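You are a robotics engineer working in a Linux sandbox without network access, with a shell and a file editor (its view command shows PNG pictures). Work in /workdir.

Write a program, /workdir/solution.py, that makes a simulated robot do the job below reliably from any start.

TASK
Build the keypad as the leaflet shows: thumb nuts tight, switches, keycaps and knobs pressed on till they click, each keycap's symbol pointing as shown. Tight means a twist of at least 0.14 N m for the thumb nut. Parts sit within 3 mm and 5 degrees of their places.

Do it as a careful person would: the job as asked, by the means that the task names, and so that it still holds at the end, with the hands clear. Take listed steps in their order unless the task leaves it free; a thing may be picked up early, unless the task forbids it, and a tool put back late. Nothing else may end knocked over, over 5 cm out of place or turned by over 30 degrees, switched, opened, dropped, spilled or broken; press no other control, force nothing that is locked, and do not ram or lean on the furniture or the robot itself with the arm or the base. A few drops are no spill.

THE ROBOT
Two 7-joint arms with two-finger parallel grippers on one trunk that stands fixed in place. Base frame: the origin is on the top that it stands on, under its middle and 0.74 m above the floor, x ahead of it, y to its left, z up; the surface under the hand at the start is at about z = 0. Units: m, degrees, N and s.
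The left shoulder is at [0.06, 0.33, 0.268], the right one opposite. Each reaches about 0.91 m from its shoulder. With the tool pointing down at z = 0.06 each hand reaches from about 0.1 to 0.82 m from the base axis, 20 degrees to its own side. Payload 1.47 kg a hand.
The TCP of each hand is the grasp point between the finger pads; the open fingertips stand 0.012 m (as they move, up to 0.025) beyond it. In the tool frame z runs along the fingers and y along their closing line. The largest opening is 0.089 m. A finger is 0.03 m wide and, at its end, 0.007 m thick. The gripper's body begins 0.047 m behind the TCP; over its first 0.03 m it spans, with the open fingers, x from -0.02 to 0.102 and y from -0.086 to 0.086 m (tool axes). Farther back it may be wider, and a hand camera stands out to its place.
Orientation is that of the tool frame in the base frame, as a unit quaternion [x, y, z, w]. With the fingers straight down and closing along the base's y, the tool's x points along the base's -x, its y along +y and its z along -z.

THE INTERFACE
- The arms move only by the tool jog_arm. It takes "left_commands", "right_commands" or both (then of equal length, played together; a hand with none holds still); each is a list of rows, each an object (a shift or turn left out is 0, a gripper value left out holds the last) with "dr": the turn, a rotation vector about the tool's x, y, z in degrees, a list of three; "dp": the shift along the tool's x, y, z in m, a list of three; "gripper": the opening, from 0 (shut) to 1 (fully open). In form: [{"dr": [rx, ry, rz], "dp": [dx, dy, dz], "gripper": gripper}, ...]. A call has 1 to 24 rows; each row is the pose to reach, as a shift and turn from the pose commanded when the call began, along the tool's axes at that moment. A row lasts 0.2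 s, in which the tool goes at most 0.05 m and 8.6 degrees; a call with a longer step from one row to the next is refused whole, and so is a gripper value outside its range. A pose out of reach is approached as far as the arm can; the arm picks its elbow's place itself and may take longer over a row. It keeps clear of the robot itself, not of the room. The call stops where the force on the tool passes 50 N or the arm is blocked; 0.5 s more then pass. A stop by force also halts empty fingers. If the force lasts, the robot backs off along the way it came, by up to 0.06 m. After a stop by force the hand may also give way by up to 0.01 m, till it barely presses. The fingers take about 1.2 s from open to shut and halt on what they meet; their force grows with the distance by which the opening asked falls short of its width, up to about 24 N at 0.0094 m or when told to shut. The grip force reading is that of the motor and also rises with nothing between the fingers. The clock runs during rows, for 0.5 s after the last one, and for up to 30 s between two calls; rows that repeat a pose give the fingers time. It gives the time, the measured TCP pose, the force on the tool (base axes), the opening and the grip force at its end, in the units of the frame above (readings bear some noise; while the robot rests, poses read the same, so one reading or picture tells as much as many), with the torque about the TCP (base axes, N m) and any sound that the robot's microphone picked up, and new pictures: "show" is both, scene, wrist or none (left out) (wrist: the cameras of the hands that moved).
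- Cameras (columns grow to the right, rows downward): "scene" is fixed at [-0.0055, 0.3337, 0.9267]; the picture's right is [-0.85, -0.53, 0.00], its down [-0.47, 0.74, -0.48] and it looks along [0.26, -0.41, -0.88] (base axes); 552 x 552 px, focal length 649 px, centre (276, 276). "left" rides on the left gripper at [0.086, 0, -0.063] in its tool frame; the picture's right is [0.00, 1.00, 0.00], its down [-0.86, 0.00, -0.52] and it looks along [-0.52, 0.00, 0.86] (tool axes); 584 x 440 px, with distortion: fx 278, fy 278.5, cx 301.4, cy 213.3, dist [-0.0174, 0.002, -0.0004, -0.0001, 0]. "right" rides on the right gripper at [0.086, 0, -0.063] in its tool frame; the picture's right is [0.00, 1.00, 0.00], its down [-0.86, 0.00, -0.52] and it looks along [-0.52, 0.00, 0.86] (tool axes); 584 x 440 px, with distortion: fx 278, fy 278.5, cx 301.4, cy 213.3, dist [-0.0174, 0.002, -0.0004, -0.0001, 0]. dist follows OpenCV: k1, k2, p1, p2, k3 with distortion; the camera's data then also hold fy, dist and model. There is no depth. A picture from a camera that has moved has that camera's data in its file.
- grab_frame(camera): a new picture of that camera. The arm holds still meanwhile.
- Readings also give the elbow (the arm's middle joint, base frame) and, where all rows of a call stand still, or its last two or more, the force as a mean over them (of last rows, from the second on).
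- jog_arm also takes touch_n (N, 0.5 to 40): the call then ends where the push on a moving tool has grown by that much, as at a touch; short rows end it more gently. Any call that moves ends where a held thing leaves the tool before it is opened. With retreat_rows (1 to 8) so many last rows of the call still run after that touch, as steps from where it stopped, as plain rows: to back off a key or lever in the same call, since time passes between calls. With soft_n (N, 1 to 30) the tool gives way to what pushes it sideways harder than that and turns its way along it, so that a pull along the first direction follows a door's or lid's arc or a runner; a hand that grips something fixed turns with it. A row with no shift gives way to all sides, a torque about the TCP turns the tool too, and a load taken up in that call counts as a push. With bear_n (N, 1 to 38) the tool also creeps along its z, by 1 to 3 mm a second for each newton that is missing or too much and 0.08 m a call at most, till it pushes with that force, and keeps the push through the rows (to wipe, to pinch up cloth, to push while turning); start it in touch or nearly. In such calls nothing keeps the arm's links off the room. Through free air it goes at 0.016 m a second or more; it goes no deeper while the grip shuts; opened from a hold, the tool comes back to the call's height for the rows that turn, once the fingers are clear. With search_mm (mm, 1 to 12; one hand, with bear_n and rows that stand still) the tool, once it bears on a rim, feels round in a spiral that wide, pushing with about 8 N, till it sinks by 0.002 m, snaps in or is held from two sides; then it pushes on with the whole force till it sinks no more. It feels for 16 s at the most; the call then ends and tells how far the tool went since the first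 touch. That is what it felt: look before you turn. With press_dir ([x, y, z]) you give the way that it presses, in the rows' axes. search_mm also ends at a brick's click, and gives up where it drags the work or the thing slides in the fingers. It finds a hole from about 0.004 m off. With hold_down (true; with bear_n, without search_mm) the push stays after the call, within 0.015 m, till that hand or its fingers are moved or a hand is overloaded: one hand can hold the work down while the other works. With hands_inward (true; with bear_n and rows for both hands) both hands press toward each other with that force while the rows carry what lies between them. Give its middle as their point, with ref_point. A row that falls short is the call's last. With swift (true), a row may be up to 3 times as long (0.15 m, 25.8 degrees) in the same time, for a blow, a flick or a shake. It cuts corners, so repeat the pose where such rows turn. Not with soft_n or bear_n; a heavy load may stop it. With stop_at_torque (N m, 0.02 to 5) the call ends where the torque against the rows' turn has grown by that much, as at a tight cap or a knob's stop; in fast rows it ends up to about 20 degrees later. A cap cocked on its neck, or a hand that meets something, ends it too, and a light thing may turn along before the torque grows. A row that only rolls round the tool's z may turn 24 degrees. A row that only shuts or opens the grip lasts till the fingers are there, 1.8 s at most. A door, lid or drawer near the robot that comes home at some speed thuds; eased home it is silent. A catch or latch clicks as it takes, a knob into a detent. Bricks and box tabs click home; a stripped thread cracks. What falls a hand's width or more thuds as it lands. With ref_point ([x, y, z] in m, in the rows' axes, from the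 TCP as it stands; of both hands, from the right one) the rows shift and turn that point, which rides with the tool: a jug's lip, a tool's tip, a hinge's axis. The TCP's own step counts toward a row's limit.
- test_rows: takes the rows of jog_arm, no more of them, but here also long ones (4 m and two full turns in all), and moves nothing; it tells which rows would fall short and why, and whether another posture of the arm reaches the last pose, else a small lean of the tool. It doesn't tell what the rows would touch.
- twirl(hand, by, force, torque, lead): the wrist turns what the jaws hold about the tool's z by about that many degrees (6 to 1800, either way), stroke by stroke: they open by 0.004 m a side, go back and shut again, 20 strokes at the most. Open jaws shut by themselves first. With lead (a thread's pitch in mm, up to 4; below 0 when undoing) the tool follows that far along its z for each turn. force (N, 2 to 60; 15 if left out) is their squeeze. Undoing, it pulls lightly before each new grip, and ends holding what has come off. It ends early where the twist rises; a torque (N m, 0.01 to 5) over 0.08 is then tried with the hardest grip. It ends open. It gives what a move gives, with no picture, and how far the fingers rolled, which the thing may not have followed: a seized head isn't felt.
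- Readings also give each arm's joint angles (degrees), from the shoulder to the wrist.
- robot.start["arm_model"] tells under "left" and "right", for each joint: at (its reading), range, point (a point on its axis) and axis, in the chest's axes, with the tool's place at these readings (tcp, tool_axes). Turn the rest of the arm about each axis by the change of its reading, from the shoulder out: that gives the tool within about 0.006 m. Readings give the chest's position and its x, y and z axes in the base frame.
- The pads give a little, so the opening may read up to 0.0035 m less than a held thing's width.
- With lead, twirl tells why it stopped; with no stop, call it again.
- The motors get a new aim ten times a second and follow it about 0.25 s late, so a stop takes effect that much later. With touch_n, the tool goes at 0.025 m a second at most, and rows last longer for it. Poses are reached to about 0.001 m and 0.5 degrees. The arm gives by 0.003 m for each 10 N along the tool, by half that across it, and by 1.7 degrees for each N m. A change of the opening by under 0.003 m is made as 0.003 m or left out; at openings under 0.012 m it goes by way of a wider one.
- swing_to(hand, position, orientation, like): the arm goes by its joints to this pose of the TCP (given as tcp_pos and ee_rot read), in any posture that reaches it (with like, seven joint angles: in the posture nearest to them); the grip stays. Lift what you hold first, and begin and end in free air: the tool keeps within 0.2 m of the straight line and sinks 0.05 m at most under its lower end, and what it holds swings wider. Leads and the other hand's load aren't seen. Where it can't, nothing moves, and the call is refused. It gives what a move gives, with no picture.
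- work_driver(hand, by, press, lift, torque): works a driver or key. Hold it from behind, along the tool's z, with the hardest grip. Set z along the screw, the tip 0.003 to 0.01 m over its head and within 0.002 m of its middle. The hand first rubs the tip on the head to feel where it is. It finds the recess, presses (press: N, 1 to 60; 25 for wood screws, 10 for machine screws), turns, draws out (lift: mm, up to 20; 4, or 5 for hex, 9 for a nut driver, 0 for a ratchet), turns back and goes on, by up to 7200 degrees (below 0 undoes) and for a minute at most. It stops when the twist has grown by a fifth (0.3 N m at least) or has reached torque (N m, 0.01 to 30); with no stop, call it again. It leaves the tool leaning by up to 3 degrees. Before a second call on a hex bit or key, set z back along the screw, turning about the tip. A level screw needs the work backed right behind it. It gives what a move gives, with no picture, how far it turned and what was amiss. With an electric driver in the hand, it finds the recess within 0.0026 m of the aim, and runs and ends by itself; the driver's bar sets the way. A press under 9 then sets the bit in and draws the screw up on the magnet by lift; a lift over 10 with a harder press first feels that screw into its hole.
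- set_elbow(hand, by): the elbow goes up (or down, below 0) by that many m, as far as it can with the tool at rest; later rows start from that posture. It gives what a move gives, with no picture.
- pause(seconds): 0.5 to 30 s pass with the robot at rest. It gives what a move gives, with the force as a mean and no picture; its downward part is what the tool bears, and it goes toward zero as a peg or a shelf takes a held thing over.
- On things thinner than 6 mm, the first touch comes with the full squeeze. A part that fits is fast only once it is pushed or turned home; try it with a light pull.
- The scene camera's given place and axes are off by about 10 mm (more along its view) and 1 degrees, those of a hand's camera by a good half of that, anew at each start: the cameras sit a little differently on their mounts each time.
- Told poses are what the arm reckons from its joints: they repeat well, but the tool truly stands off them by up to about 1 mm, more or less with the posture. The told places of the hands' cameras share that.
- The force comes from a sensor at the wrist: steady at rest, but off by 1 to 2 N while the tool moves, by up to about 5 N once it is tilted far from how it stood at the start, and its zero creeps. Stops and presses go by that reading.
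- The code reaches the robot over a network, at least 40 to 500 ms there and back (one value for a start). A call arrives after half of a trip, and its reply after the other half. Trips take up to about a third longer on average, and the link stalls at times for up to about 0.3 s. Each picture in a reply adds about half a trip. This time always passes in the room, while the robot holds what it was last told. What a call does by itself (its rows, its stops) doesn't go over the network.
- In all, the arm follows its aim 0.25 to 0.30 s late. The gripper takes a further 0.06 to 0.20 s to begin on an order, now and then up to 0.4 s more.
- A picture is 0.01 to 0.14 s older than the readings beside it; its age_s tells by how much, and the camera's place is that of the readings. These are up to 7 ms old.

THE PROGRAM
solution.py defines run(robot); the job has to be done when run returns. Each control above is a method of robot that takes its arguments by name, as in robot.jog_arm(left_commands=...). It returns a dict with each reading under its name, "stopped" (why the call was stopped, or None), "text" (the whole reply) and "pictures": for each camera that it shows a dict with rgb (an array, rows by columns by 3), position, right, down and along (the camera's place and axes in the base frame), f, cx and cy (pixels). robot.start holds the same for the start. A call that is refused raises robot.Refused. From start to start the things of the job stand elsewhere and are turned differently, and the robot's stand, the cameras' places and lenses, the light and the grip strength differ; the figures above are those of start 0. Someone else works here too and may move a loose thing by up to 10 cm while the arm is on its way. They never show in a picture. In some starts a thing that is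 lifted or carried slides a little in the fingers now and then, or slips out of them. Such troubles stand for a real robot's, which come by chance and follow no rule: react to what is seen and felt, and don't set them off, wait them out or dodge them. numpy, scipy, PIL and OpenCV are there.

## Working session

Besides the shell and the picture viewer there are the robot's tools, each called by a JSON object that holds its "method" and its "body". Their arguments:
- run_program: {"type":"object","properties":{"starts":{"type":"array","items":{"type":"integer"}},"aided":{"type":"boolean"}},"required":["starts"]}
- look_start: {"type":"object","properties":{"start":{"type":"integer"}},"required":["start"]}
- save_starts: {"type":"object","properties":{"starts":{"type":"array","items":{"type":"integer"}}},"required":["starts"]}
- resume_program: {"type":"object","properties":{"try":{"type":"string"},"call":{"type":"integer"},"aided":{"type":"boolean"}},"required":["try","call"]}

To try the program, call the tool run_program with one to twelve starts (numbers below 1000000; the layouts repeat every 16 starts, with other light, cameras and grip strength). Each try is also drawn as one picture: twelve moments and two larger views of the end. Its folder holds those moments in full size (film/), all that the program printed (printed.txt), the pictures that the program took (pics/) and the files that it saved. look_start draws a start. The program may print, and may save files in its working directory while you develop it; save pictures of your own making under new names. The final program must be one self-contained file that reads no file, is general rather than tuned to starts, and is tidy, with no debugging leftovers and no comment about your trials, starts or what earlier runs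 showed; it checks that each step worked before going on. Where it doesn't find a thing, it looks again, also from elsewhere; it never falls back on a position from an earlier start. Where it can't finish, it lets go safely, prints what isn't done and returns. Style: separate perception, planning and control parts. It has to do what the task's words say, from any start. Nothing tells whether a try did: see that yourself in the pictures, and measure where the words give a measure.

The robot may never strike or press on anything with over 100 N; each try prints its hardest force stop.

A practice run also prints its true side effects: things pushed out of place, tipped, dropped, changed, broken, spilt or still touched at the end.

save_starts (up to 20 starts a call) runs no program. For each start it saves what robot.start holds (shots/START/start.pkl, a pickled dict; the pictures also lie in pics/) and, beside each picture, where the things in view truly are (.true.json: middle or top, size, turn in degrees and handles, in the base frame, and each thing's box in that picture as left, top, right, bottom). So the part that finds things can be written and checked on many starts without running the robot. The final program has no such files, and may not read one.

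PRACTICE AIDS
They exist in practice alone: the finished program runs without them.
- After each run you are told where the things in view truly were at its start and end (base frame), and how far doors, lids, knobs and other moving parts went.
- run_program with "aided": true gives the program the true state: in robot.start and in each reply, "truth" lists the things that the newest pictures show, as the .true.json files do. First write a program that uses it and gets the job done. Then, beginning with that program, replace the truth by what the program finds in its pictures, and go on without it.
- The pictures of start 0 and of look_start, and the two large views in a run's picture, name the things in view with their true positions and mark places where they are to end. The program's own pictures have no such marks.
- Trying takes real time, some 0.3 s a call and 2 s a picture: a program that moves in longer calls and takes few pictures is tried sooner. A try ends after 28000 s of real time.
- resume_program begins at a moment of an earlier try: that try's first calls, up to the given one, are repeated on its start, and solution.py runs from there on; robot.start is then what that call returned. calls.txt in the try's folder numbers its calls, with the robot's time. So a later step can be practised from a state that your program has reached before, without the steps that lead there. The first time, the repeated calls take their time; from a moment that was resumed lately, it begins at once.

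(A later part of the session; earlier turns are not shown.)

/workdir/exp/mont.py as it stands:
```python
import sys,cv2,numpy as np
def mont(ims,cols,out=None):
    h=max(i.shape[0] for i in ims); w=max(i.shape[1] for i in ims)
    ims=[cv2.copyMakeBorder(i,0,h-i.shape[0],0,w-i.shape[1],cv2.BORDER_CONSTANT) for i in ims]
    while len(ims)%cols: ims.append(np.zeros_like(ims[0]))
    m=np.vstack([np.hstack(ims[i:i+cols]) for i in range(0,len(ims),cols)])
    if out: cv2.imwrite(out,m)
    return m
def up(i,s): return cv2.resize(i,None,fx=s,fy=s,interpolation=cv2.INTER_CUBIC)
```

```bash
cd /workdir && cat src/d_detection.py
```

```text
# ==========================================================================
# Perception: finding the parts on the table
# ==========================================================================

CELL = 0.0015
MAP_X, MAP_Y = np.arange(-0.12, 0.62, CELL), np.arange(-0.55, 0.55, CELL)
MAP_POINTS = np.stack(np.meshgrid(MAP_X, MAP_Y), -1)
MAP_SIZE = MAP_POINTS.shape[:2]


def to_cells(points):
    return (points[..., :2] - MAP_POINTS[0, 0]) / CELL


def to_tints(rgb):
    logs = np.log(rgb + 3)
    return np.stack([logs[..., 0] - logs[..., 1], logs[..., 2] - logs[..., 1], logs.mean(-1)], -1)


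def likeness(tints, name):
    """From 0 to 1, how much the tints are like the colour of that name."""
    tint = np.float32(TINTS[name])
    vivid = np.hypot(*tint[:2])
    spread = np.float32([0.08 + 0.12 * vivid, 0.08 + 0.14 * vivid, min(0.17 + vivid, 0.5)])
    offset = tints - tint
    if vivid < 0.1:
        offset[..., 2] *= np.where(offset[..., 2] * tint[2] > 0, 0.3, 1)
    return np.exp(-0.5 * np.sum((offset / spread) ** 2, -1))


def find_grey(views):
    """The mat's tint in one camera: the commonest nearly neutral colour ahead of the robot."""
    points = np.array(list(itertools.product(np.arange(0.1, 0.42, 0.008),
                                             np.arange(-0.3, 0.3, 0.008), [0])))
    tints = np.vstack([to_tints(sample(view.rgb, view.project(points[view.sees(points)])))
                       for view in views])
    grey = np.zeros(3)
    for radius in (0.25, 0.18, 0.12, 0.08, 0.08):
        grey = np.median(tints[np.linalg.norm(tints[:, :2] - grey[:2], axis=1) < radius], 0)
    return grey


def tint_picture(view):
    """A picture's tints against the mat, with its exposure levelled by the bare table."""
    if view.tints is None:
        tints = to_tints(cv2.GaussianBlur(view.rgb, (0, 0), 0.8)) - np.float32(view.lens.grey)
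        few = tints[::6, ::6][view.clear_pixels()[::6, ::6] > 0]
        table = np.maximum(*(likeness(few * (1, 1, 0.25), name) for name in ("mat", "wood"))) > 0.5
        tints[..., 2] -= np.median(few[table, 2]) if table.sum() > 300 else 0
        view.tints = tints
    return view.tints


def fuse(views, z, blockers, measure):
    """Lays the views on the map at a height; gives the mean of a measure and where it is known.

    The measure takes a view and the pixel of each cell, and returns a stack of maps.
    """
    points = np.dstack([MAP_POINTS[::4, ::4], np.full(MAP_POINTS[::4, ::4].shape[:2], z)])
    coarse = np.float32(to_cells(MAP_POINTS) / 4)
    total, mean = np.zeros(MAP_SIZE, np.float32), 0
    for view in views:
        steepness = (view.eye[2] - z) / np.linalg.norm(points - view.eye, axis=-1)
        layers = np.dstack([view.project(points), np.where(steepness > 0.5, steepness ** 3, 0)])
        layers = cv2.remap(np.float32(layers), coarse, None, cv2.INTER_LINEAR, None,
                           cv2.BORDER_REPLICATE)
        pixels = np.ascontiguousarray(layers[..., :2])
        weight = layers[..., 2] * cv2.remap(view.clear_pixels(blockers), pixels, None,
                                            cv2.INTER_NEAREST)
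        mean, total = mean + weight[..., None] * measure(view, pixels), total + weight
    return mean / (total[..., None] + 0.05), total > 0


def colour_measure(*names):
    def measure(view, pixels):
        tints = tint_picture(view)[::2, ::2]
        return np.dstack([cv2.remap(likeness(tints, name), pixels / 2, None, cv2.INTER_LINEAR)
                          for name in names])
    return measure


def edge_measure(view, pixels):
    flat = cv2.remap(view.lifted, pixels, None, cv2.INTER_LINEAR)
    return direction_field(*gradients(flat, 0.5), 2 * View.EDGE_FLOOR)


def kernel_offsets(reach):
    count = int(reach / CELL) + 1
    return np.stack(np.mgrid[-count:count + 1, -count:count + 1][::-1], -1) * CELL


def correlate(image, kernel):
    return cv2.filter2D(np.ascontiguousarray(image), -1, kernel, borderType=cv2.BORDER_CONSTANT)


def patch_score(colour_map, size, yaw):
    """How well the colour fills a rectangle at each cell, and stays out of its border."""
    offsets = kernel_offsets(np.hypot(*size[:2]) / 2 + 0.012) @ turn("z", yaw)[:2, :2]
    outside = np.max(np.abs(offsets) - np.array(size[:2]) / 2, -1)
    inner, border = outside < -1.5 * MM, (outside > 3 * MM) & (outside < 9 * MM)
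    return correlate(colour_map, inner / inner.sum() - 1.2 * border / border.sum())


def rim_score(edge_map, radius, yaw):
    """How well edges run round each cell in a circle (yaw None) or a square."""
    offsets = kernel_offsets(1.5 * radius + 0.003)
    angle, distance = np.arctan2(offsets[..., 1], offsets[..., 0]), np.linalg.norm(offsets, axis=-1)
    normal = angle if yaw is None else angle - wrap(angle - np.radians(yaw), np.pi / 2)
    near = np.exp(-0.5 * ((distance * np.cos(angle - normal) - radius) / MM) ** 2)
    halves = []
    for start in np.radians(range(0, 360, 90)) + np.radians(yaw or 0):
        half = near * (np.cos(angle - start) > 0)
        halves.append(correlate(edge_map[..., 0], half * np.cos(2 * normal) / half.sum())
                      + correlate(edge_map[..., 1], half * np.sin(2 * normal) / half.sum()))
    return np.min(halves, 0)


def peaks(scores, spacing, count, least):
    """The highest, well parted cells of a stack of maps, as (score, x, y, index of the map)."""
    best, found = np.max(scores, 0), []
    while len(found) < count and best.max() > least:
        row, column = np.unravel_index(best.argmax(), best.shape)
        index = np.argmax([score[row, column] for score in scores])
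        found.append((best[row, column], MAP_X[column], MAP_Y[row], index))
        cv2.circle(best, (int(column), int(row)), int(spacing / CELL), 0, -1)
    return found


def best_views(views, shape, pose, count):
    """The views that show the most of a shape, and the largest."""
    corners = transform(pose, shape.corners[::3])
    merits = [view.sees(corners).mean() ** 2 / np.linalg.norm(view.eye - pose[:3, 3]) ** 2
              for view in views]
    return [views[i] for i in np.argsort(merits)[::-1][:count] if merits[i] > 0.15 * max(merits)]


def silhouette(view, name):
    """A view that shows nothing but where one colour lies."""
    mask = 255 * np.minimum(3 * likeness(tint_picture(view), name), 1)
    return View(dict(view.picture, rgb=mask[..., None].repeat(3, 2)), view.lens, view.tool,
                view.opening)


def stripe_side(pose, views):
    """The case's pose, turned so that the orange stripe is on its front."""
    def redness(side):
        points = transform(side, np.array(list(itertools.product(
            np.arange(-60, 61, 8), [-31], np.arange(3, 18, 1.0)))) * MM)
        values = []
        for view in views:
            if transform(invert(side), view.eye)[1] < -0.06 and view.sees(points).mean() > 0.5:
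                tints = sample(tint_picture(view), view.project(points)).reshape(-1, 15, 3)
                values.append(np.median(tints[..., 0], 0).max() - TINTS["case"][0])
        return max(values, default=0.3)
    return max((pose, pose @ turn("z", 180)), key=redness)


def find_large(kind, views, blockers=(), believable=lambda pose: True):
    """The best match for a large part, lying flat or not, as (support, pose)."""
    shape, fits, yaws = SHAPES[kind], [(0.0, None)], np.arange(0, 180, 5)
    slab = Shape(4)
    slab.body(rectangle(*shape.size[:2] / 2 / MM), 0, 2, foot=0, sides=0)
    colour_map = fuse(views, 0.014, blockers, colour_measure(kind))[0][..., 0]
    scores = [patch_score(colour_map, shape.size, yaw) for yaw in yaws]
    for _, x, y, index in peaks(scores, max(0.4 * shape.size[0], 0.05), 7, 0.1):
        flat = flat_pose(x, y, 0, yaws[index])
        near = best_views(views, shape, flat, 6)
        guesses = [(flat, play(z=0.3), 0.08)]
        if kind != "case":
            raised = refine(slab, flat @ shift(z=0.012), [silhouette(view, kind) for view in near],
                            play(z=20, tilt=20), (14, 12, 10, 8, 6, 4, 3), blockers)
            raised = raised @ shift(z=0.002 - shape.solids[0].high[0, 2])
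            guesses += [(flat_pose(*raised[:3, 3], yaw_of(raised)), play(z=5), 0.05),
                        (raised, play(z=5, tilt=5), 0)]
        for (pose, freedom, bonus), flip in itertools.product(guesses, (0, 180)):
            pose = refine(shape, pose @ turn("z", flip), near, freedom, (6, 5, 4, 3, 2, 1.5, 1.5),
                          blockers)
            if believable(pose @ shape.middle):
                fits.append((support(shape, pose, near, blockers) * (1 + bonus), pose))
        if max(fit[0] for fit in fits) > 0.65:
            break
    return max(fits, key=lambda fit: fit[0])


def settle(pose):
    """A level part's pose, and its play in height: hardly any if it lies on the table."""
    return (shift(z=-pose[2, 3]) @ pose, 0.05) if abs(pose[2, 3]) < 2.5 * MM else (pose, 1.0)


def fit_upright(kind, guess, views, reach, blockers=()):
    """Fits a small part that stands upright within reach (mm) of a guess: (support, pose)."""
    shape = SHAPES["cap" if kind in CAP_COLOURS else kind]
    guess, rise = settle(guess)
    guesses = [search(shape, guess @ turn("z", yaw), views, grid(reach, 1), 1.0, blockers)[0]
               for yaw in ([0] if kind in ROUND else range(-45, 45, 15))]
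    pose = refine(shape, max(guesses, key=lambda guess: guess[0])[1], views,
                  play(5, rise, 0, 0 if kind in ROUND else 20), (2, 1.5, 1.5), blockers)
    turned = [pose @ turn("z", yaw) for yaw in (range(0, 360, 90) if kind in CAP_COLOURS else [0])]
    return max(((support(SHAPES[kind], pose, views, blockers), pose) for pose in turned),
               key=lambda fit: fit[0])


def rim_scores(edge_map):
    """For each kind of small part, its rim's score maps and the yaws that they stand for."""
    yaws = range(0, 90, 15)
    caps = [rim_score(edge_map, 0.008, yaw) for yaw in yaws], yaws
    return {"nut": ([rim_score(edge_map, 0.0106, None)], [0]),
            "knob": ([rim_score(edge_map, 0.0097, None)], [0]),
            "switch": ([rim_score(edge_map, 0.007, yaw) for yaw in yaws], yaws),
            **{colour: caps for colour in CAP_COLOURS}}


def find_small(views, blockers):
    """The small parts that stand upright on the table, as (kind, pose)."""
    colours = fuse(views, 0.010, blockers, colour_measure(*SMALL))[0]
    rims = rim_scores(fuse(views, 0.0115, blockers, edge_measure)[0])
    fits = []
    for layer, kind in enumerate(SMALL):
        colour = np.sqrt(cv2.GaussianBlur(colours[..., layer], (0, 0), 2.5))
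        scores, yaws = rims[kind]
        for score, x, y, index in peaks([rim * colour for rim in scores], 0.012,
                                        2 + 2 * COUNTS[kind], 0.06):
            guess = flat_pose(x, y, 0, yaws[index])
            near = best_views(views, SHAPES[kind], guess, 4)
            quality, pose = fit_upright(kind, guess, near, 2, blockers)
            if quality > 0.42:
                fits.append((quality ** 2 * np.sqrt(score), kind, pose))
    found = []
    for _, kind, pose in sorted(fits, key=lambda fit: -fit[0]):
        room = sum(other == kind for other, _ in found) < COUNTS[kind]
        if room and all(gap(pose, other) > 0.013 for _, other in found):
            found.append((kind, pose))
    return found


def fit_tumbled(kind, middle, views, reach, blockers=()):
    """Fits a small part that lies any way up with its middle near a point: (support, pose)."""
    shape = SHAPES["cap" if kind in CAP_COLOURS else kind]
    guesses = []
    for tilt in RESTING_TILTS.get(kind, RESTING_TILTS["cap"]):
        level = tilt in (0, 180)
        for yaw in range(0, 360 if not level else 1 if kind in ROUND else 90, 15):
            pose = flat_pose(*middle, yaw) @ turn("x", tilt) @ invert(shape.middle)
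            guesses += search(shape, pose, views, grid(reach, reach / 3, reach), 1.5, blockers)
    fits = []
    for _, pose in sorted(guesses, key=lambda guess: -guess[0])[:12]:
        pose = refine(shape, pose, views, play(5, 5, 10, 15), (4, 3, 2, 1.5, 1.5), blockers)
        fits.append((support(shape, pose, views, blockers), pose))
    return max(fits, key=lambda fit: fit[0])


def find_fallen(kind, views, blockers, avoid):
    """Places where a small part may lie in any way and on anything, the likeliest first."""
    fits = []
    for z in (0.009, 0.022, 0.035, 0.046):
        colour = fuse(views, z, blockers if z < 0.02 else (), colour_measure(kind))[0][..., 0]
        rims = rim_scores(fuse(views, z + 0.003, (), edge_measure)[0])
        rim = np.max([score for name in ("nut", "knob", "switch") for score in rims[name][0]], 0)
        score = patch_score(colour, (0.016, 0.016), 0) * np.maximum(rim, 0)
        for point in avoid:
            score[np.linalg.norm(MAP_POINTS - point[:2], axis=-1) < 0.012] = 0
        fits += [(merit, np.array([x, y, z])) for merit, x, y, _ in peaks([score], 0.02, 5, 0.01)]
    found = []
    for _, middle in sorted(fits, key=lambda fit: -fit[0])[:8]:
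        near = best_views(views, SHAPES[kind], shift(*middle), 3)
        found.append(fit_tumbled(kind, middle, near, 4.5, blockers))
    return sorted(found, key=lambda fit: -fit[0])


def table_measure(view, pixels):
    """Where a view shows the mat or bare wood, and where the mat alone."""
    tints, wood = tint_picture(view), np.float32(TINTS["wood"][:2])
    woodiness = np.clip(tints[..., :2] @ wood / (wood @ wood), 0, 1.15)
    table = ((np.linalg.norm(tints[..., :2] - woodiness[..., None] * wood, axis=-1) < 0.12)
             & (tints[..., 2] > -0.6) & (tints[..., 2] < 0.25 + 0.5 * woodiness))
    printed = cv2.morphologyEx(tints[..., 2], cv2.MORPH_BLACKHAT, np.ones((9, 9))) > 0.18
    table &= (cv2.dilate(np.uint8(printed), np.ones((13, 13))) == 0) | (woodiness > 0.6)
    return cv2.remap(np.float32(np.dstack([table, table & (woodiness < 0.25)])), pixels, None,
                     cv2.INTER_LINEAR)


def disc(diameter):
    return cv2.getStructuringElement(cv2.MORPH_ELLIPSE, (int(diameter / CELL) | 1,) * 2)


def footprint(solid, pose):
    return cv2.convexHull(np.int32(np.round(to_cells(transform(pose, solid.corners)))))


def find_clutter(views, blockers):
    """A map of how high unknown things may stand: no steeper than a heap on what they cover."""
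    shares = fuse(views, 0, blockers, table_measure)[0]
    mat = cv2.morphologyEx(np.uint8(shares[..., 1] > 0.5), cv2.MORPH_OPEN, disc(0.012))
    on_mat = cv2.morphologyEx(mat, cv2.MORPH_CLOSE, disc(0.04)) > 0
    covered = np.zeros(MAP_SIZE, np.uint8)
    for solid, pose in blockers:
        cv2.fillConvexPoly(covered, footprint(solid, pose), 1)
    bare = (np.where(on_mat, shares[..., 1], shares[..., 0]) > 0.55) | cv2.dilate(covered, disc(0.025))
    bare = cv2.morphologyEx(bare, cv2.MORPH_CLOSE, disc(0.008))
    bare = cv2.morphologyEx(bare, cv2.MORPH_OPEN, disc(0.02))
    _, labels, sizes, _ = cv2.connectedComponentsWithStats(bare)
    clutter = np.uint8(labels != 1 + sizes[1:, cv2.CC_STAT_AREA].argmax())
    depth = cv2.distanceTransform(clutter, cv2.DIST_L2, 5) * CELL
    return clutter * np.minimum(0.008 + 1.8 * depth, 0.25)
```

```bash
cd /workdir && cat src/b_models.py
```

```text
# ==========================================================================
# Models of the parts and of the hand
# ==========================================================================
# Each part's frame lies under its middle. The keypad's x runs to the right
# (toward the knobs) and its y to the back (away from the orange stripe).

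CASE_TOP, BOARD_TOP, PLATE_FOOT, PLATE_TOP = 20, 22, 24, 27
STUD_TOP, STEM_TOP, SHAFT_TOP = 35, 37, 39
STUDS = ((-84, 0), (84, 0))
SHAFTS = ((44, 16), (44, -16))
KEYS = tuple((x, y) for y in (18, -18) for x in (-52, -24, 4))

# The symbols, each drawn pointing as the leaflet's view from above shows it.
ARROW = np.array([(-4.5, -1.4), (0.2, -1.4), (0.2, -3.9), (5.2, 0), (0.2, 3.9), (0.2, 1.4),
                  (-4.5, 1.4)])
SYMBOLS = {
    "red": -ARROW,
    "green": ARROW,
    "yellow": np.array([(0, -4.8), (2.5, 0), (2.5, 4.5), (-2.5, 4.5), (-2.5, 0)]),
    "white": np.array([(-3.0, -4.2), (4.8, 0), (-3.0, 4.2)]),
    "blue": ARROW[:, ::-1] * (-1, 1),
    "purple": np.array([(-3.0, -4.9), (-0.9, -4.9), (-0.9, -0.4), (5.2, 2.1), (-3.0, 4.9)]),
}
CAP_COLOURS = tuple(SYMBOLS)


def case_shape():
    shape = Shape(2)
    shape.body(rectangle(98, 31), 0.5, CASE_TOP, foot=0.3, sides=0.5)
    shape.mark(cross(40.5, 13.5, 11.9, 25.9), CASE_TOP)
    for x, y in STUDS:
        shape.body(circle(2.5, x, y, 16), CASE_TOP, 33.7, foot=0, top=0.3)
    return shape


def add_encoders(shape, z):
    for x, y in SHAFTS:
        shape.body(rectangle(5.5, 5.5, x, y), z + 2, z + 7.1, foot=0, top=0.5, sides=0)
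        shape.body(circle(3, x, y, 16), z + 7.1, z + 18.2, foot=0, top=0.3, sides=0.5)


def board_shape():
    shape = Shape(2)
    shape.body(rectangle(94.9, 28.95), 0, 2, foot=0, sides=0, top=0.6)
    add_encoders(shape, 0)
    for x, y in KEYS:
        shape.mark(rectangle(7, 7, x, y), 2, ridge=True)
    for x, y in STUDS:
        shape.mark(circle(3, x, y, 12), 2)
    for x, y in itertools.product((-70, -10, 68), (-24, 24)):
        shape.mark(circle(2.5, x, y, 12), 4)
    shape.mark(rectangle(5.1, 5.1, 24, 0), 2.4)
    return shape


def plate_shape():
    shape = Shape(2)
    shape.body(rectangle(95.05, 29.05), 0, 3, foot=0, sides=0)
    for x, y in KEYS + SHAFTS:
        shape.mark(rectangle(7, 7, x, y), 3)
    for x, y in STUDS:
        shape.mark(circle(2.8, x, y, 12), 3)
    return shape


def weight_shape():
    shape = Shape(2)
    shape.body(rectangle(39.9, 12.95), 0.5, 8.3)
    return shape


def round_shape(profile, bore):
    """A turned part, by its radii and heights from the foot up."""
    shape = Shape(1)
    for (r_low, z_low), (r_high, z_high) in zip(profile, profile[1:]):
        shape.body(circle(r_low), z_low, z_high, circle(r_high), foot=float(z_low == 0))
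    shape.mark(circle(bore, corners=12), 0, up=-1)
    return shape


def switch_shape():
    shape = Shape(1)
    shape.body(rectangle(5.8, 5.8), 0, 1.6, rectangle(6.9, 6.9), top=0.3)
    shape.body(rectangle(6.9, 6.9), 1.6, 5, foot=0, top=0)
    shape.body(rectangle(7.8, 7.8), 5, 5.6, foot=0.3, top=0.3, sides=0)
    shape.body(rectangle(7.2, 7.2), 5.6, 11.1, rectangle(6.5, 6.5), foot=0)
    shape.body(circle(2, corners=4), 11.1, 15, foot=0, top=0, sides=0.5)
    shape.mark(cross(2, 0.7, 0.7, 2), 15)
    return shape


def cap_shape(symbol=None):
    shape = Shape(1)
    shape.body(rectangle(8.9, 8.9), 0.2, 4, top=0.1)
    shape.body(rectangle(8.9, 8.9), 4, 10.6, rectangle(7.55, 7.55), foot=0)
    shape.mark(rectangle(3.3, 3.3), 0.2, up=-1)
    if symbol is not None:
        shape.mark(symbol, 11)
    return shape


SHAPES = {"case": case_shape(), "board": board_shape(), "plate": plate_shape(),
          "weight": weight_shape(), "switch": switch_shape(), "cap": cap_shape(),
          "nut": round_shape(((6.95, 0), (6.95, 2), (10.9, 3), (10.9, 12), (9.9, 13)), 3.4),
          "knob": round_shape(((9.9, 0), (9.9, 14), (8.9, 15)), 4.2)}
SHAPES.update({colour: cap_shape(symbol) for colour, symbol in SYMBOLS.items()})

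LARGE = ("case", "weight", "board", "plate")
SMALL = ("nut", "switch", "knob") + CAP_COLOURS
ROUND = ("nut", "knob")
WIDE = ("case", "board", "plate")
COUNTS = {kind: 1 for kind in LARGE + CAP_COLOURS} | {"nut": 2, "switch": 6, "knob": 2}
RESTING_TILTS = {"nut": (0, 35, 90, 180), "knob": (0, 35, 90, 180),
                 "switch": (0, 30, 74, 102, 144), "cap": (0, 30, 90, 102, 180)}


@dataclass(frozen=True)
class Site:
    """A part's place on the keypad. Its foot would meet a rim at the height rim; below the
    height entered it has found its way in, and at z it is home."""
    kind: str
    x: float
    y: float
    rim: float
    entered: float
    z: float

    @property
    def seat(self):
        return shift(self.x * MM, self.y * MM, self.z * MM)

    @property
    def release(self):
        """Where the fingers let go; they can't follow the weight to the floor of its pocket."""
        return shift(z=(self.entered - self.z) * MM * (self.kind == "weight")) @ self.seat


WEIGHT_SITE = Site("weight", 0, 0, CASE_TOP, 18, 11)
BOARD_SITE = Site("board", 0, 0, STUD_TOP, 22, CASE_TOP)
PLATE_SITE = Site("plate", 0, 0, SHAFT_TOP, 26, PLATE_FOOT)
NUT_SITES = [Site("nut", x, y, STUD_TOP, 32.7, PLATE_TOP) for x, y in STUDS]
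CLICK_SITES = (
    [Site("switch", x, y, PLATE_TOP, 24.3, BOARD_TOP) for x, y in KEYS]
    + [Site(colour, x, y, STEM_TOP, 36, 33.5) for colour, (x, y) in zip(CAP_COLOURS, KEYS)]
    + [Site("knob", x, y, SHAFT_TOP, 37.8, 29.5) for x, y in SHAFTS])
SITES = [WEIGHT_SITE, BOARD_SITE, PLATE_SITE] + NUT_SITES + CLICK_SITES

# Where the fingers close on a large part: x, y, height of the tips, yaw, width, a cost, and
# whether the part can be fitted in that grip. On a small part: height of the tips, width.
LARGE_HOLDS = {
    "case": [(x, 0, 5, yaw, 62, abs(x) / 25, False) for x in (0, 25, -25) for yaw in (0, 180)],
    "weight": [(x, 0, 4, yaw, 26, abs(x) / 25, abs(x) < 20)
               for x in (0, 15, -15, 30, -30) for yaw in (0, 180)],
    "board": [(44, 0, 8, yaw, 38, 0, yaw == 0) for yaw in (0, 180)]
    + [(x, y, 8.5, yaw, 6, 1.5, False) for x, y in SHAFTS for yaw in (90, 270)],
    "plate": [(x, 0, -1.5, yaw, 58, abs(x) / 25, True) for x in (0, 20, -20) for yaw in (0, 180)],
}
SMALL_HOLDS = {"nut": (3.5, 21.8), "knob": (4, 19.8), "switch": (6.5, 14.2), "cap": (2, 17.8)}

# Colours against the grey mat: log(red / green), log(blue / green), log(brightness).
BRASS, BLACK = (0.29, -1.0, -0.1), (0.04, -0.02, -0.65)
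TINTS = {"mat": (0, 0, 0), "wood": (0.2, -0.49, 0), "case": (-0.17, 0.29, -0.46),
         "board": (-0.7, -0.49, -0.42), "plate": (0.04, -0.07, 0.32), "weight": BRASS,
         "nut": BRASS, "switch": BLACK, "knob": BLACK, "red": (1.05, -0.11, -0.25),
         "green": (-0.78, -0.63, -0.25), "yellow": (0.17, -1.25, 0.05),
         "white": (0.03, -0.05, 0.6), "blue": (-0.4, 0.68, -0.05), "purple": (0.48, 0.74, 0)}

FULL_OPENING = 0.089
CAMERA_MOUNT = make_pose(
    np.array([(0, 1, 0), (-0.8559, 0, -0.5171), (-0.5171, 0, 0.8559)]).T, (0.086, 0, -0.063))


def tip_reach(opening):
    """How far the fingertips stand beyond the TCP; they swing on links of 55 mm."""
    return -0.0298 + np.sqrt(0.055 ** 2 - (opening / 2 - 0.009) ** 2)


def finger_solids(opening):
    """The fingers and their links in the tool frame."""
    tip, pad = tip_reach(opening) / MM, opening / 2 / MM
    solids = []
    for side in (1, -1):
        solids.append(Solid(rectangle(16, 7, 0, side * (pad + 7)), tip - 42,
                            rectangle(16, 4, 0, side * (pad + 4)), tip - 1.5))
        solids.append(Solid(rectangle(19, 28, 0, side * (pad + 28)), tip - 80,
                            rectangle(19, 9, 0, side * (pad + 11)), tip - 37))
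    return solids


@functools.lru_cache(maxsize=256)
def hand_points(opening):
    """Points all over the hand, close together at the fingertips, in the tool frame."""
    def slab(z, xs, ys):
        return np.array([(x, side * y, z) for x in xs for y in ys for side in (1, -1)])

    tip, pad = tip_reach(opening) / MM, opening / 2 / MM
    across = np.linspace(-15, 15, 9)
    slabs = [slab(tip - back, across, np.linspace(pad, pad + thick, 3))
             for back, thick in ((0, 7), (7, 8), (16, 9), (28, 12))]
    slabs.append(slab(tip - 45, across[::4], np.linspace(pad, pad + 26, 3)))
    for z in (-47, -77):
        slabs.append(slab(z, (-20, 0, 20), np.linspace(0, max(pad + 42, 52), 5)))
        slabs.append(slab(z, np.linspace(40, 102, 5), (8, 26, 45)))
    for z, radius in ((-100, 42), (-150, 42), (-200, 55), (-270, 55)):
        slabs.append(np.column_stack([circle(radius, corners=12), np.full(12, z)]))
    return np.vstack(slabs) * MM


def finger_outline():
    """The outline of the open fingers as the hand's camera sees it, in the tool frame."""
    lines = np.array([
        [(-14.07, 44.32, 6.19), (-14.23, 44.39, -23.51)],
        [(10.45, 44.24, 10.18), (-7.90, 44.28, 10.20)],
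        [(15.72, 52.35, 9.57), (15.35, 47.96, 10.17)],
        [(16.72, 50.86, -2.56), (16.75, 50.80, 8.03)],
        [(8.49, 58.06, -27.43), (9.02, 57.54, -6.60)],
        [(14.13, 57.16, -28.97), (14.28, 53.45, -28.15)]]) * MM
    shape = Shape(1)
    for start, end in lines:
        shape.line(start, end, (0, 0, -1), (0, 0, -1))
        shape.line(end * (1, -1, 1), start * (1, -1, 1), (0, 0, -1), (0, 0, -1))
    return shape
```

```bash
cd /workdir && cat src/c_views.py; cat exp/lib.py exp/vw.py
```

```text
# ==========================================================================
# Perception: pictures, and fitting models to their edges
# ==========================================================================

def sample(image, pixels, interpolation=cv2.INTER_LINEAR):
    """The image's values at pixels of any array shape."""
    flat = pixels.reshape(-1, 2).astype(np.float32)
    padded = np.resize(flat, (-(-len(flat) // 1024) * 1024, 2)) if len(flat) else np.zeros((1024, 2))
    values = cv2.remap(image, padded.reshape(-1, 1024, 2).astype(np.float32), None, interpolation)
    return values.reshape(len(padded), -1)[:len(flat)].reshape(pixels.shape[:-1] + image.shape[2:])


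def gradients(image, blur):
    smooth = cv2.GaussianBlur(image, (0, 0), blur)
    return cv2.Scharr(smooth, -1, 1, 0, scale=1 / 32), cv2.Scharr(smooth, -1, 0, 1, scale=1 / 32)


def direction_field(gx, gy, floor):
    """Edge directions as doubled-angle vectors whose length saturates at 1."""
    xx, yy, xy = (np.mean(a * b, axis=2) for a, b in ((gx, gx), (gy, gy), (gx, gy)))
    return np.dstack([xx - yy, 2 * xy]) / (xx + yy + floor ** 2)[..., None]


class Lens:
    """What is known of one hand's camera."""

    def __init__(self):
        self.mount = CAMERA_MOUNT.copy()
        self.grey = np.array([0.0, 0.0, np.log(100)])


class View:
    """One picture of a hand's camera, with the pose of the tool that took it."""

    EDGE_FLOOR = 2.5

    def __init__(self, picture, lens, tool, opening):
        self.picture, self.lens, self.tool, self.opening = picture, lens, tool, opening
        self.rgb = picture["rgb"].astype(np.float32)
        self.size = np.array(self.rgb.shape[1::-1])
        self.focal = np.array([picture["f"], picture.get("fy", picture["f"])])
        self.centre = np.array([picture["cx"], picture["cy"]])
        self.distortion = np.array(picture.get("dist", np.zeros(5)), float)
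        self.lifted = 255 * (self.rgb / 255) ** 0.8
        self.gx, self.gy = gradients(self.lifted, 0.6)
        self.blockers = [(solid, tool) for solid in finger_solids(opening)]
        self.fields, self.tints = {}, None

    @property
    def camera(self):
        return self.tool @ self.lens.mount

    @property
    def eye(self):
        return self.camera[:3, 3]

    def to_pixels(self, local):
        """Pixels of points that are given in the camera's frame."""
        x, y = (local[..., i] / np.maximum(local[..., 2], 1e-4) for i in (0, 1))
        k1, k2, p1, p2, k3 = self.distortion[:5]
        r2 = np.minimum(x * x + y * y, 4.0)
        radial = 1 + r2 * (k1 + r2 * (k2 + r2 * k3))
        inside = r2 < 4.0
        bent = np.stack([x * radial + inside * (2 * p1 * x * y + p2 * (r2 + 2 * x * x)),
                         y * radial + inside * (p1 * (r2 + 2 * y * y) + 2 * p2 * x * y)], -1)
        return bent * self.focal + self.centre

    def project(self, points):
        return self.to_pixels(transform(invert(self.camera), points))

    def rays(self, pixels):
        matrix = np.array([(self.focal[0], 0, self.centre[0]), (0, self.focal[1], self.centre[1]),
                           (0, 0, 1)])
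        flat = cv2.undistortPoints(np.reshape(pixels, (-1, 1, 2)).astype(float), matrix,
                                   self.distortion)[:, 0]
        return unit(np.column_stack([flat, np.ones(len(flat))]) @ self.camera[:3, :3].T)

    def hide_behind(self, shape, pose):
        self.blockers += [(solid, pose) for solid in shape.solids]

    def sees(self, points, blockers=(), margin=0.8 * MM):
        """Which points lie in the picture and aren't hidden."""
        pixels = self.project(points)
        seen = np.all((pixels > 4) & (pixels < self.size - 5), axis=1)
        for solid, pose in itertools.chain(self.blockers, blockers):
            back = invert(pose)
            seen[seen] = ~solid.hides(transform(back, points[seen]), transform(back, self.eye),
                                      margin)
        return seen

    def clear_pixels(self, blockers=()):
        """A mask of the pixels that neither the hand nor the blockers cover."""
        mask = np.zeros(self.rgb.shape[:2], np.float32)
        mask[3:-30, 3:-3] = 1
        for solid, pose in itertools.chain(self.blockers, blockers):
            local = transform(invert(self.camera) @ pose, solid.corners)
            if local[:, 2].min() > 5 * MM:
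                cv2.fillConvexPoly(mask, cv2.convexHull(self.to_pixels(local).astype(np.int32)), 0)
        return cv2.erode(mask, np.ones((3, 3)))

    def edge_field(self, blur):
        if blur not in self.fields:
            field = direction_field(self.gx, self.gy, self.EDGE_FLOOR)
            self.fields[blur] = cv2.GaussianBlur(field, (0, 0), blur)
        return self.fields[blur]


class Outline:
    """The edges of a shape at a pose, as one view should show them."""

    def __init__(self, view, shape, pose, blockers=()):
        edges = shape.facing(transform(invert(pose), view.eye))
        edges = edges[view.sees(transform(pose, edges[:, :3]), blockers)]
        self.view, self.local = view, edges[:, :3]
        self.points = transform(pose, self.local)
        self.pixels = view.project(self.points)
        step = view.project(self.points + 1e-4 * edges[:, 3:6] @ pose[:3, :3].T) - self.pixels
        self.tangents = unit(step)
        self.normals = self.tangents[:, ::-1] * (1, -1)
        length = np.linalg.norm(step, axis=1) * edges[:, 12] / 1e-4
        self.weights = edges[:, 13] * np.minimum(length / 2, 1)
        self.ridge = edges[:, 15] > 0

    def measure(self, reach):
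        """The way from each sample to the picture's nearest edge, and that edge's clarity."""
        steps = np.arange(-reach - 1.5, reach + 1.6, 0.5)
        line = self.pixels[:, None] + steps[None, :, None] * self.normals[:, None]
        pixels = np.stack([line + side * self.tangents[:, None] for side in (-0.7, 0.7)])
        gx, gy = (sample(g, pixels, cv2.INTER_CUBIC).mean(0) for g in (self.view.gx, self.view.gy))
        across = gx * self.normals[:, None, :1] + gy * self.normals[:, None, 1:]
        along = gx * self.tangents[:, None, :1] + gy * self.tangents[:, None, 1:]
        light = across.mean(2)
        strength = np.where(self.ridge[:, None], np.maximum(light[:, :-4] - light[:, 4:], 0),
                            np.sqrt(np.mean(across ** 2, 2))[:, 2:-2])
        steps = steps[2:-2]
        inner = strength[:, 1:-1]
        peaks = (inner >= strength[:, :-2]) & (inner > strength[:, 2:])
        merit = peaks * inner * np.exp(-0.5 * (steps[1:-1] / (0.6 * reach)) ** 2)
        rows, best = np.arange(len(merit)), merit.argmax(1) + 1
        before, peak, after = (strength[rows, best + i] for i in (-1, 0, 1))
        bend = np.minimum(before - 2 * peak + after, -1e-6)
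        offsets = steps[best] + 0.25 * np.clip((before - after) / bend, -1, 1)
        askew = np.mean(along[rows, best + 2] ** 2, 1)
        clarity = (merit.max(1) > 0) * peak ** 2 / (peak ** 2 + 2 * askew + View.EDGE_FLOOR ** 2)
        return offsets, clarity

    def pull(self, reach):
        """Each sample's way to its edge, and its weight in a robust fit."""
        offsets, clarity = self.measure(reach)
        return offsets, self.weights * clarity / (1 + (offsets / (0.3 * reach)) ** 2)

    def slopes(self, pivot):
        """How each sample moves along its normal as the shape shifts or turns about pivot."""
        local = transform(invert(self.view.camera), self.points)
        flat = self.normals * self.view.focal
        slope = np.column_stack([flat, -np.sum(flat * local[:, :2], 1) / local[:, 2]])
        slope = slope / local[:, 2:] @ self.view.camera[:3, :3].T
        return np.hstack([slope, np.cross(self.points - pivot, slope)])


def play(xy=20.0, z=0.0, tilt=0.0, yaw=20.0):
    """How far a fit may stray from its first guess: millimetres and degrees."""
    return np.maximum(np.r_[xy * MM, xy * MM, z * MM, np.radians([tilt, tilt, yaw])], 1e-7)


def nudge(pose, vector):
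    """A pose shifted, and turned about its own origin, along the axes of the room."""
    return make_pose(small_pose(vector)[:3, :3] @ pose[:3, :3], pose[:3, 3] + vector[:3])


def refine(shape, pose, views, freedom, reaches=(4, 3, 2, 1.5, 1.5), blockers=(), guess=None):
    """Moves the pose till the shape's edges lie on those in the views."""
    guess = pose if guess is None else guess
    prior = 0.3 / freedom ** 2
    for reach in reaches:
        strayed = np.r_[pose[:3, 3] - guess[:3, 3],
                        np.radians(rotation_vector(pose @ invert(guess)))]
        normal, pull = np.diag(prior), -prior * strayed
        for view in views:
            outline = Outline(view, shape, pose, blockers)
            offsets, weights = outline.pull(reach)
            slopes = outline.slopes(pose[:3, 3])
            normal = normal + slopes.T @ (slopes * weights[:, None])
            pull = pull + slopes.T @ (weights * offsets)
        pose = nudge(pose, np.linalg.solve(normal, pull))
    return pose


def support(shape, pose, views, blockers=(), slack=0.9, least=8.0):
    """The share of the shape's visible edges that the views bear out."""
    found = total = 0.0
    for view in views:
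        outline = Outline(view, shape, pose, blockers)
        offsets, clarity = outline.measure(slack + 0.6)
        found += np.sum(outline.weights * clarity * (np.abs(offsets) < slack))
        total += np.sum(outline.weights)
    return found / max(total, least)


def search(shape, pose, views, moves, blur=1.0, blockers=(), keep=1):
    """The best of the poses that the moves (shifts in the room) lead to, with their scores."""
    scores, total = np.zeros(len(moves)), 1e-6
    for view in views:
        outline = Outline(view, shape, pose, blockers)
        used = np.flatnonzero(~outline.ridge)
        used = used[::max(1, len(used) // 120)]
        nx, ny = outline.normals[used].T
        wanted = np.stack([nx * nx - ny * ny, 2 * nx * ny], 1) * outline.weights[used, None]
        pixels = view.project(outline.points[used] + moves[:, None])
        scores += np.sum(sample(view.edge_field(blur), pixels) * wanted, axis=(1, 2))
        total += outline.weights[used].sum()
    return [(scores[i] / total, shift(*moves[i]) @ pose) for i in np.argsort(-scores)[:keep]]


def grid(reach, step, z_reach=0.0):
    """Shifts on a grid, for search(); in millimetres."""
    flat = np.arange(-(reach // step), reach // step + 1) * step
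    rising = np.arange(-(z_reach // step), z_reach // step + 1) * step
    return np.array(list(itertools.product(flat, flat, rising))) * MM


def calibrate_on_fingers(views):
    """Finds how a camera sits on its hand from where its pictures show the open fingers."""
    lens = views[0].lens
    lens.mount = CAMERA_MOUNT
    picture = dict(views[0].picture, rgb=np.mean([view.rgb for view in views], 0))
    mean = View(picture, lens, np.eye(4), FULL_OPENING)
    mean.blockers = []
    shape, moves = finger_outline(), grid(20, 2, 20)
    outline = Outline(mean, shape, np.eye(4))
    pixels = mean.project(outline.points[::2] + moves[:, None])
    gx, gy = (sample(g.mean(2), pixels) for g in gradients(mean.lifted, 2.5))
    outward = -gx * outline.normals[::2, 0] - gy * outline.normals[::2, 1]
    pose = shift(*moves[np.argmax(np.tanh(outward / 6).sum(1))])
    pose = refine(shape, pose, [mean], play(20, 20, 1, 1), (6, 5, 4, 3, 2, 1.5, 1.5, 1.5))
    quality = support(shape, pose, [mean])
    lens.mount = invert(pose) @ CAMERA_MOUNT
    return quality


def calibrate_on_parts(views, fits):
    """Turns a camera's mount about the TCP till its views agree on the fits (shape, pose)."""
    lens, poses = views[0].lens, [pose for _, pose in fits]
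    freedom = np.concatenate([play(0, 0, 0.3, 0.3)] + [play(5, 5, 1, 2)] * len(fits))
    for reach in (6, 5, 4, 3, 2, 1.5, 1.5):
        normal, pull = np.diag(0.3 / freedom ** 2), np.zeros(len(freedom))
        for view, i in itertools.product(views, range(len(fits))):
            outline = Outline(view, fits[i][0], poses[i])
            offsets, weights = outline.pull(reach)
            slopes = np.zeros((len(offsets), len(freedom)))
            slopes[:, 3:6] = -outline.slopes(view.tool[:3, 3])[:, 3:] @ view.tool[:3, :3]
            slopes[:, 6 * i + 6:6 * i + 12] = outline.slopes(poses[i][:3, 3])
            normal += slopes.T @ (slopes * weights[:, None])
            pull += slopes.T @ (weights * offsets)
        steps = np.linalg.solve(normal, pull).reshape(-1, 6)
        lens.mount = small_pose(steps[0]) @ lens.mount
        poses = [nudge(pose, step) for pose, step in zip(poses, steps[1:])]
import sys,pickle,glob,time; sys.path.insert(0,'/workdir/exp')
for f in sorted(glob.glob('/workdir/src/[a-z]_*.py')): exec(compile(open(f).read(),f,'exec'))
from mont import *
np.set_printoptions(suppress=True,linewidth=200,precision=2)
def draw(v,items,scale=3,box=None,col=None):
    im=cv2.resize((255*(v.rgb[:,:,::-1]/255.)**0.7).astype(np.uint8),None,fx=scale,fy=scale,interpolation=cv2.INTER_CUBIC); U=[]
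    for shape,pose in items:
        o=Outline(v,shape,pose); off,cl=o.measure(1.5)
        if len(off): U.append(o.pixels)
        for u,a,c in zip(o.pixels,off,cl): cv2.circle(im,tuple(np.round((u+0.5)*scale-0.5).astype(int)),1 if scale>2 else 0,(0,255,0) if abs(a)<0.9 and c>0.4 else (0,0,255),-1)
    if box:
        c=((U[0].min(0)+U[0].max(0))/2*scale) if U else np.array(im.shape[1::-1])/2; im=cv2.getRectSubPix(im,box,tuple(map(float,c)))
    return im
def load_views(run):
    L=pickle.load(open(f'/workdir/runs/{run}/log.pkl','rb')); lens={h:Lens() for h in HANDS}; V=[]
    for d in L:
        if d['hand'] in HANDS:
            v=View(d['pic'],lens[d['hand']],make_pose(d['R'],d['p']),d['w']); v.hand=d['hand']; v.name=d['name']; V.append(v)
    return L,V,lens
KIND={'keypad case':'case','switch plate':'plate','circuit board':'board','brass weight':'weight','key switch':'switch','thumb nut':'nut','dial knob':'knob'}
def truths(L):
    T={}
    for d in L:
        for t in d['truth'] or []:
            k=KIND.get(t['name'],t['name'].split()[0] if 'keycap' in t['name'] else None)
            if k: T[k,tuple(t['centre'])]=dict(t,kind=k)
    return list(T.values())
SURVEYS=['004_start0']+['006_start%d'%s for s in (1,2,3,5,6,9,11,13,14,15)]
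def survey(run):
    P=pickle.load(open('/workdir/exp/prep.pkl','rb'))[run]; L,V,lens=load_views(run)
    for h in HANDS: lens[h].mount=P['mount'][h]; lens[h].grey=P['grey'][h]
    return V,P['T'],P['large']
def rundir(run):
    import os
    return f'/workdir/runs/{run}' if os.path.isdir(f'/workdir/runs/{run}') else sorted(glob.glob(f'/workdir/runs/{run}*'))[-1]
def get_room(d):
    room=Room(); P=lambda p: None if p is None else Part(*p)
    room.case,room.loose=P(d['case']),[P(p) for p in d['loose']]; room.failed_grasps,room.mirages=d['failed'],d['mirages']
    for i in d['fitted']: room.take_in(SITES[i])
    room.on_site=P(d['on_site']); return room
def get_view(run,i,lens=None):
    d=pickle.load(open(f'{rundir(run)}/view{i:03d}.pkl','rb'))
    if lens is None: lens=Lens(); lens.mount,lens.grey=d['mount'],d['grey']
    elif isinstance(lens,dict): lens=lens[d['hand']]
    v=View(d['pic'],lens,d['tool'],d['opening']); v.d=d; v.hand=d['hand']; v.room=get_room(d['room']); v.index=i; return v
def get_survey(run,k):
    d=pickle.load(open(f'{rundir(run)}/survey{k}.pkl','rb')); lens={}
    for h in HANDS: lens[h]=Lens(); lens[h].mount,lens[h].grey=d['lens'][h]
    room=get_room(d['room']); room.clutter=d['clutter']
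    return room,[get_view(run,i,lens) for i in d['views']],lens
def pp(p): return np.r_[p[:3,3]*1e3,rotation_vector(p@turn('z',-yaw_of(p)))[:2],yaw_of(p)]
import sys,glob,cv2,pickle; sys.path.insert(0,'/workdir/exp')
from mont import *
# vw.py run cols scale crop idx...
import os; run=f'/workdir/runs/{sys.argv[1]}'; run=run if os.path.isdir(run) else sorted(glob.glob(run+'*'))[-1]; cols=int(sys.argv[2]); S=float(sys.argv[3]); c=[int(x) for x in sys.argv[4].split(',')] if sys.argv[4]!='-' else [0,0,584,440]; ims=[]
idx=[]
for a in sys.argv[5:]:
    idx+=list(range(int(a.split('-')[0]),int(a.split('-')[1])+1)) if '-' in a else [int(a)]
for i in idx:
    try: d=pickle.load(open(f'{run}/view{i:03d}.pkl','rb'))
    except FileNotFoundError: continue
    im=d['pic']['rgb'] if 'rgb' in d['pic'] else cv2.imdecode(d['png'],1)
    im=(255*(im[c[1]:c[3],c[0]:c[2],::-1]/255.)**0.7).astype(np.uint8); im=cv2.resize(im,None,fx=S,fy=S,interpolation=cv2.INTER_CUBIC if S>=1 else cv2.INTER_AREA); cv2.putText(im,f"{i} n{d['n']}",(4,16),0,0.55,(0,255,255),1); ims.append(im)
mont(ims,min(cols,len(ims)),'/workdir/v/a.png')
```

```bash
cd /workdir && cat src/a_geometry.py | sed -n 1,192p; python3 exp/vw.py 027_start1 3 1 - 199 216 233 250 251 175
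```

```text
"""Builds the six-key shortcut keypad with a two-armed robot.

The file has five parts: geometry and part models, perception, planning,
control, and the job that ties them together. Lengths are in metres and angles
in degrees; part models are written in millimetres. Poses are 4 x 4 matrices.
"""

import functools
import itertools
import re
from dataclasses import dataclass, replace

import cv2
import numpy as np
from scipy.spatial.transform import Rotation

MM = 0.001
HANDS = ("left", "right")


# ==========================================================================
# Geometry
# ==========================================================================

def make_pose(rotation=np.eye(3), position=(0, 0, 0)):
    pose = np.eye(4)
    pose[:3, :3], pose[:3, 3] = rotation, position
    return pose


def shift(x=0.0, y=0.0, z=0.0):
    return make_pose(position=(x, y, z))


def turn(axis, degrees):
    return make_pose(Rotation.from_euler(axis, degrees, degrees=True).as_matrix())


def flat_pose(x, y, z, yaw):
    return shift(x, y, z) @ turn("z", yaw)


def invert(pose):
    return make_pose(pose[:3, :3].T, -pose[:3, :3].T @ pose[:3, 3])


def transform(pose, points):
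    return np.asarray(points) @ pose[:3, :3].T + pose[:3, 3]


def small_pose(vector):
    """The pose given by a shift and a rotation vector in radians."""
    return make_pose(Rotation.from_rotvec(vector[3:]).as_matrix(), vector[:3])


def rotation_vector(pose):
    return Rotation.from_matrix(pose[:3, :3]).as_rotvec(degrees=True)


def yaw_of(pose):
    return np.degrees(np.arctan2(pose[1, 0], pose[0, 0]))


def tilt_of(pose):
    return np.degrees(np.arccos(min(1.0, abs(pose[2, 2]))))


def wrap(angle, period=360.0):
    return (angle + period / 2) % period - period / 2


def gap(pose, other):
    """The horizontal distance between two poses."""
    return np.linalg.norm(pose[:2, 3] - other[:2, 3])


def unit(vectors):
    return vectors / np.maximum(np.linalg.norm(vectors, axis=-1, keepdims=True), 1e-12)


def rectangle(half_x, half_y, x=0.0, y=0.0):
    return np.array([(1, -1), (1, 1), (-1, 1), (-1, -1)]) * (half_x, half_y) + (x, y)


def circle(radius, x=0.0, y=0.0, corners=24):
    angles = np.arange(corners) * 2 * np.pi / corners
    return radius * np.stack([np.cos(angles), np.sin(angles)], 1) + (x, y)


def cross(arm_x, half_y, half_x, arm_y):
    """The outline of two crossed bars, one along x and one along y."""
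    half = [(arm_x, -half_y), (arm_x, half_y), (half_x, half_y), (half_x, arm_y),
            (-half_x, arm_y), (-half_x, half_y)]
    return np.concatenate([half, np.negative(half)])


def lift_ring(outline, z):
    return np.column_stack([outline, np.full(len(outline), z)]) * MM


class Solid:
    """A convex body between two outlines that run counter-clockwise."""

    def __init__(self, low, z_low, high, z_high):
        self.low, self.high = lift_ring(low, z_low), lift_ring(high, z_high)
        self.sides = unit(np.cross(np.roll(self.low, -1, 0) - self.low, self.high - self.low))
        self.normals = np.vstack([self.sides, (0, 0, -1), (0, 0, 1)])
        self.offsets = np.r_[np.sum(self.sides * self.low, 1), -z_low * MM, z_high * MM]
        self.corners = np.vstack([self.low, self.high])

    def depth(self, points):
        """How far the points lie inside (below 0: about how far outside)."""
        return np.min(self.offsets - points @ self.normals.T, axis=-1)

    def hides(self, points, eye, margin):
        near = points @ self.normals.T - self.offsets - margin
        far = eye @ self.normals.T - self.offsets - margin
        crossing = near / np.where(near == far, 1e-12, near - far)
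        enter = np.where(near > 0, np.where(far < 0, crossing, 2.0), 0.0).max(1)
        leave = np.where((far > 0) & (near <= 0), crossing, 1.0).min(1)
        return enter < leave


class Shape:
    """A part as solids and as sample points on the edges that a camera can see."""

    def __init__(self, spacing):
        self.spacing = spacing * MM
        self.solids = []
        self.edges = np.zeros((0, 16))

    def line(self, start, end, face_a, face_b, weight=1.0, outline_only=False, ridge=False):
        length = np.linalg.norm(end - start)
        count = max(1, int(length / self.spacing))
        along = (np.arange(count)[:, None] + 0.5) / count
        common = np.r_[(end - start) / length, face_a, face_b, length / count, weight,
                       outline_only, ridge]
        rows = np.hstack([start + along * (end - start), np.tile(common, (count, 1))])
        self.edges = np.vstack([self.edges, rows])

    def mark(self, outline, z, up=1, **style):
        """An outline on a level face."""
        ring = lift_ring(outline, z)
        for start, end in zip(ring, np.roll(ring, -1, 0)):
            self.line(start, end, (0, 0, up), (0, 0, up), **style)

    def body(self, low, z_low, z_high, high=None, foot=0.5, top=1.0, sides=1.0):
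        """A solid; foot, top and sides weigh its lower, upper and rising edges."""
        solid = Solid(low, z_low, low if high is None else high, z_high)
        self.solids.append(solid)
        count = len(low)
        for i, normal in enumerate(solid.sides):
            j = (i + 1) % count
            if foot:
                self.line(solid.low[i], solid.low[j], normal, (0, 0, -1), foot)
            if top:
                self.line(solid.high[i], solid.high[j], normal, (0, 0, 1), top)
            if sides:
                self.line(solid.low[j], solid.high[j], normal, solid.sides[j], sides,
                          outline_only=count > 4)

    def facing(self, eye):
        """The edge samples that the part itself doesn't hide from an eye in its frame."""
        rays = eye - self.edges[:, :3]
        sees_a = np.sum(rays * self.edges[:, 6:9], 1) > 0
        sees_b = np.sum(rays * self.edges[:, 9:12], 1) > 0
        edges = self.edges[np.where(self.edges[:, 14] > 0, sees_a ^ sees_b, sees_a | sees_b)]
        for solid in self.solids:
            edges = edges[~solid.hides(edges[:, :3], eye, -0.05 * MM)]
        return edges

    def add(self, other, pose):
        """Takes in another shape that stands upright at a pose in this one's frame."""
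        edges = other.edges.copy()
        edges[:, :3] = transform(pose, edges[:, :3])
        edges[:, 3:12] = (edges[:, 3:12].reshape(-1, 3, 3) @ pose[:3, :3].T).reshape(-1, 9)
        self.edges = np.vstack([self.edges, edges])
        for solid in other.solids:
            low, high = (transform(pose, ring) / MM for ring in (solid.low, solid.high))
            self.solids.append(Solid(low[:, :2], low[0, 2], high[:, :2], high[0, 2]))

    @property
    def corners(self):
        return np.vstack([solid.corners for solid in self.solids])

    @property
    def size(self):
        return np.ptp(self.corners, axis=0)

    @property
    def middle(self):
        return shift(z=self.size[2] / 2)
```

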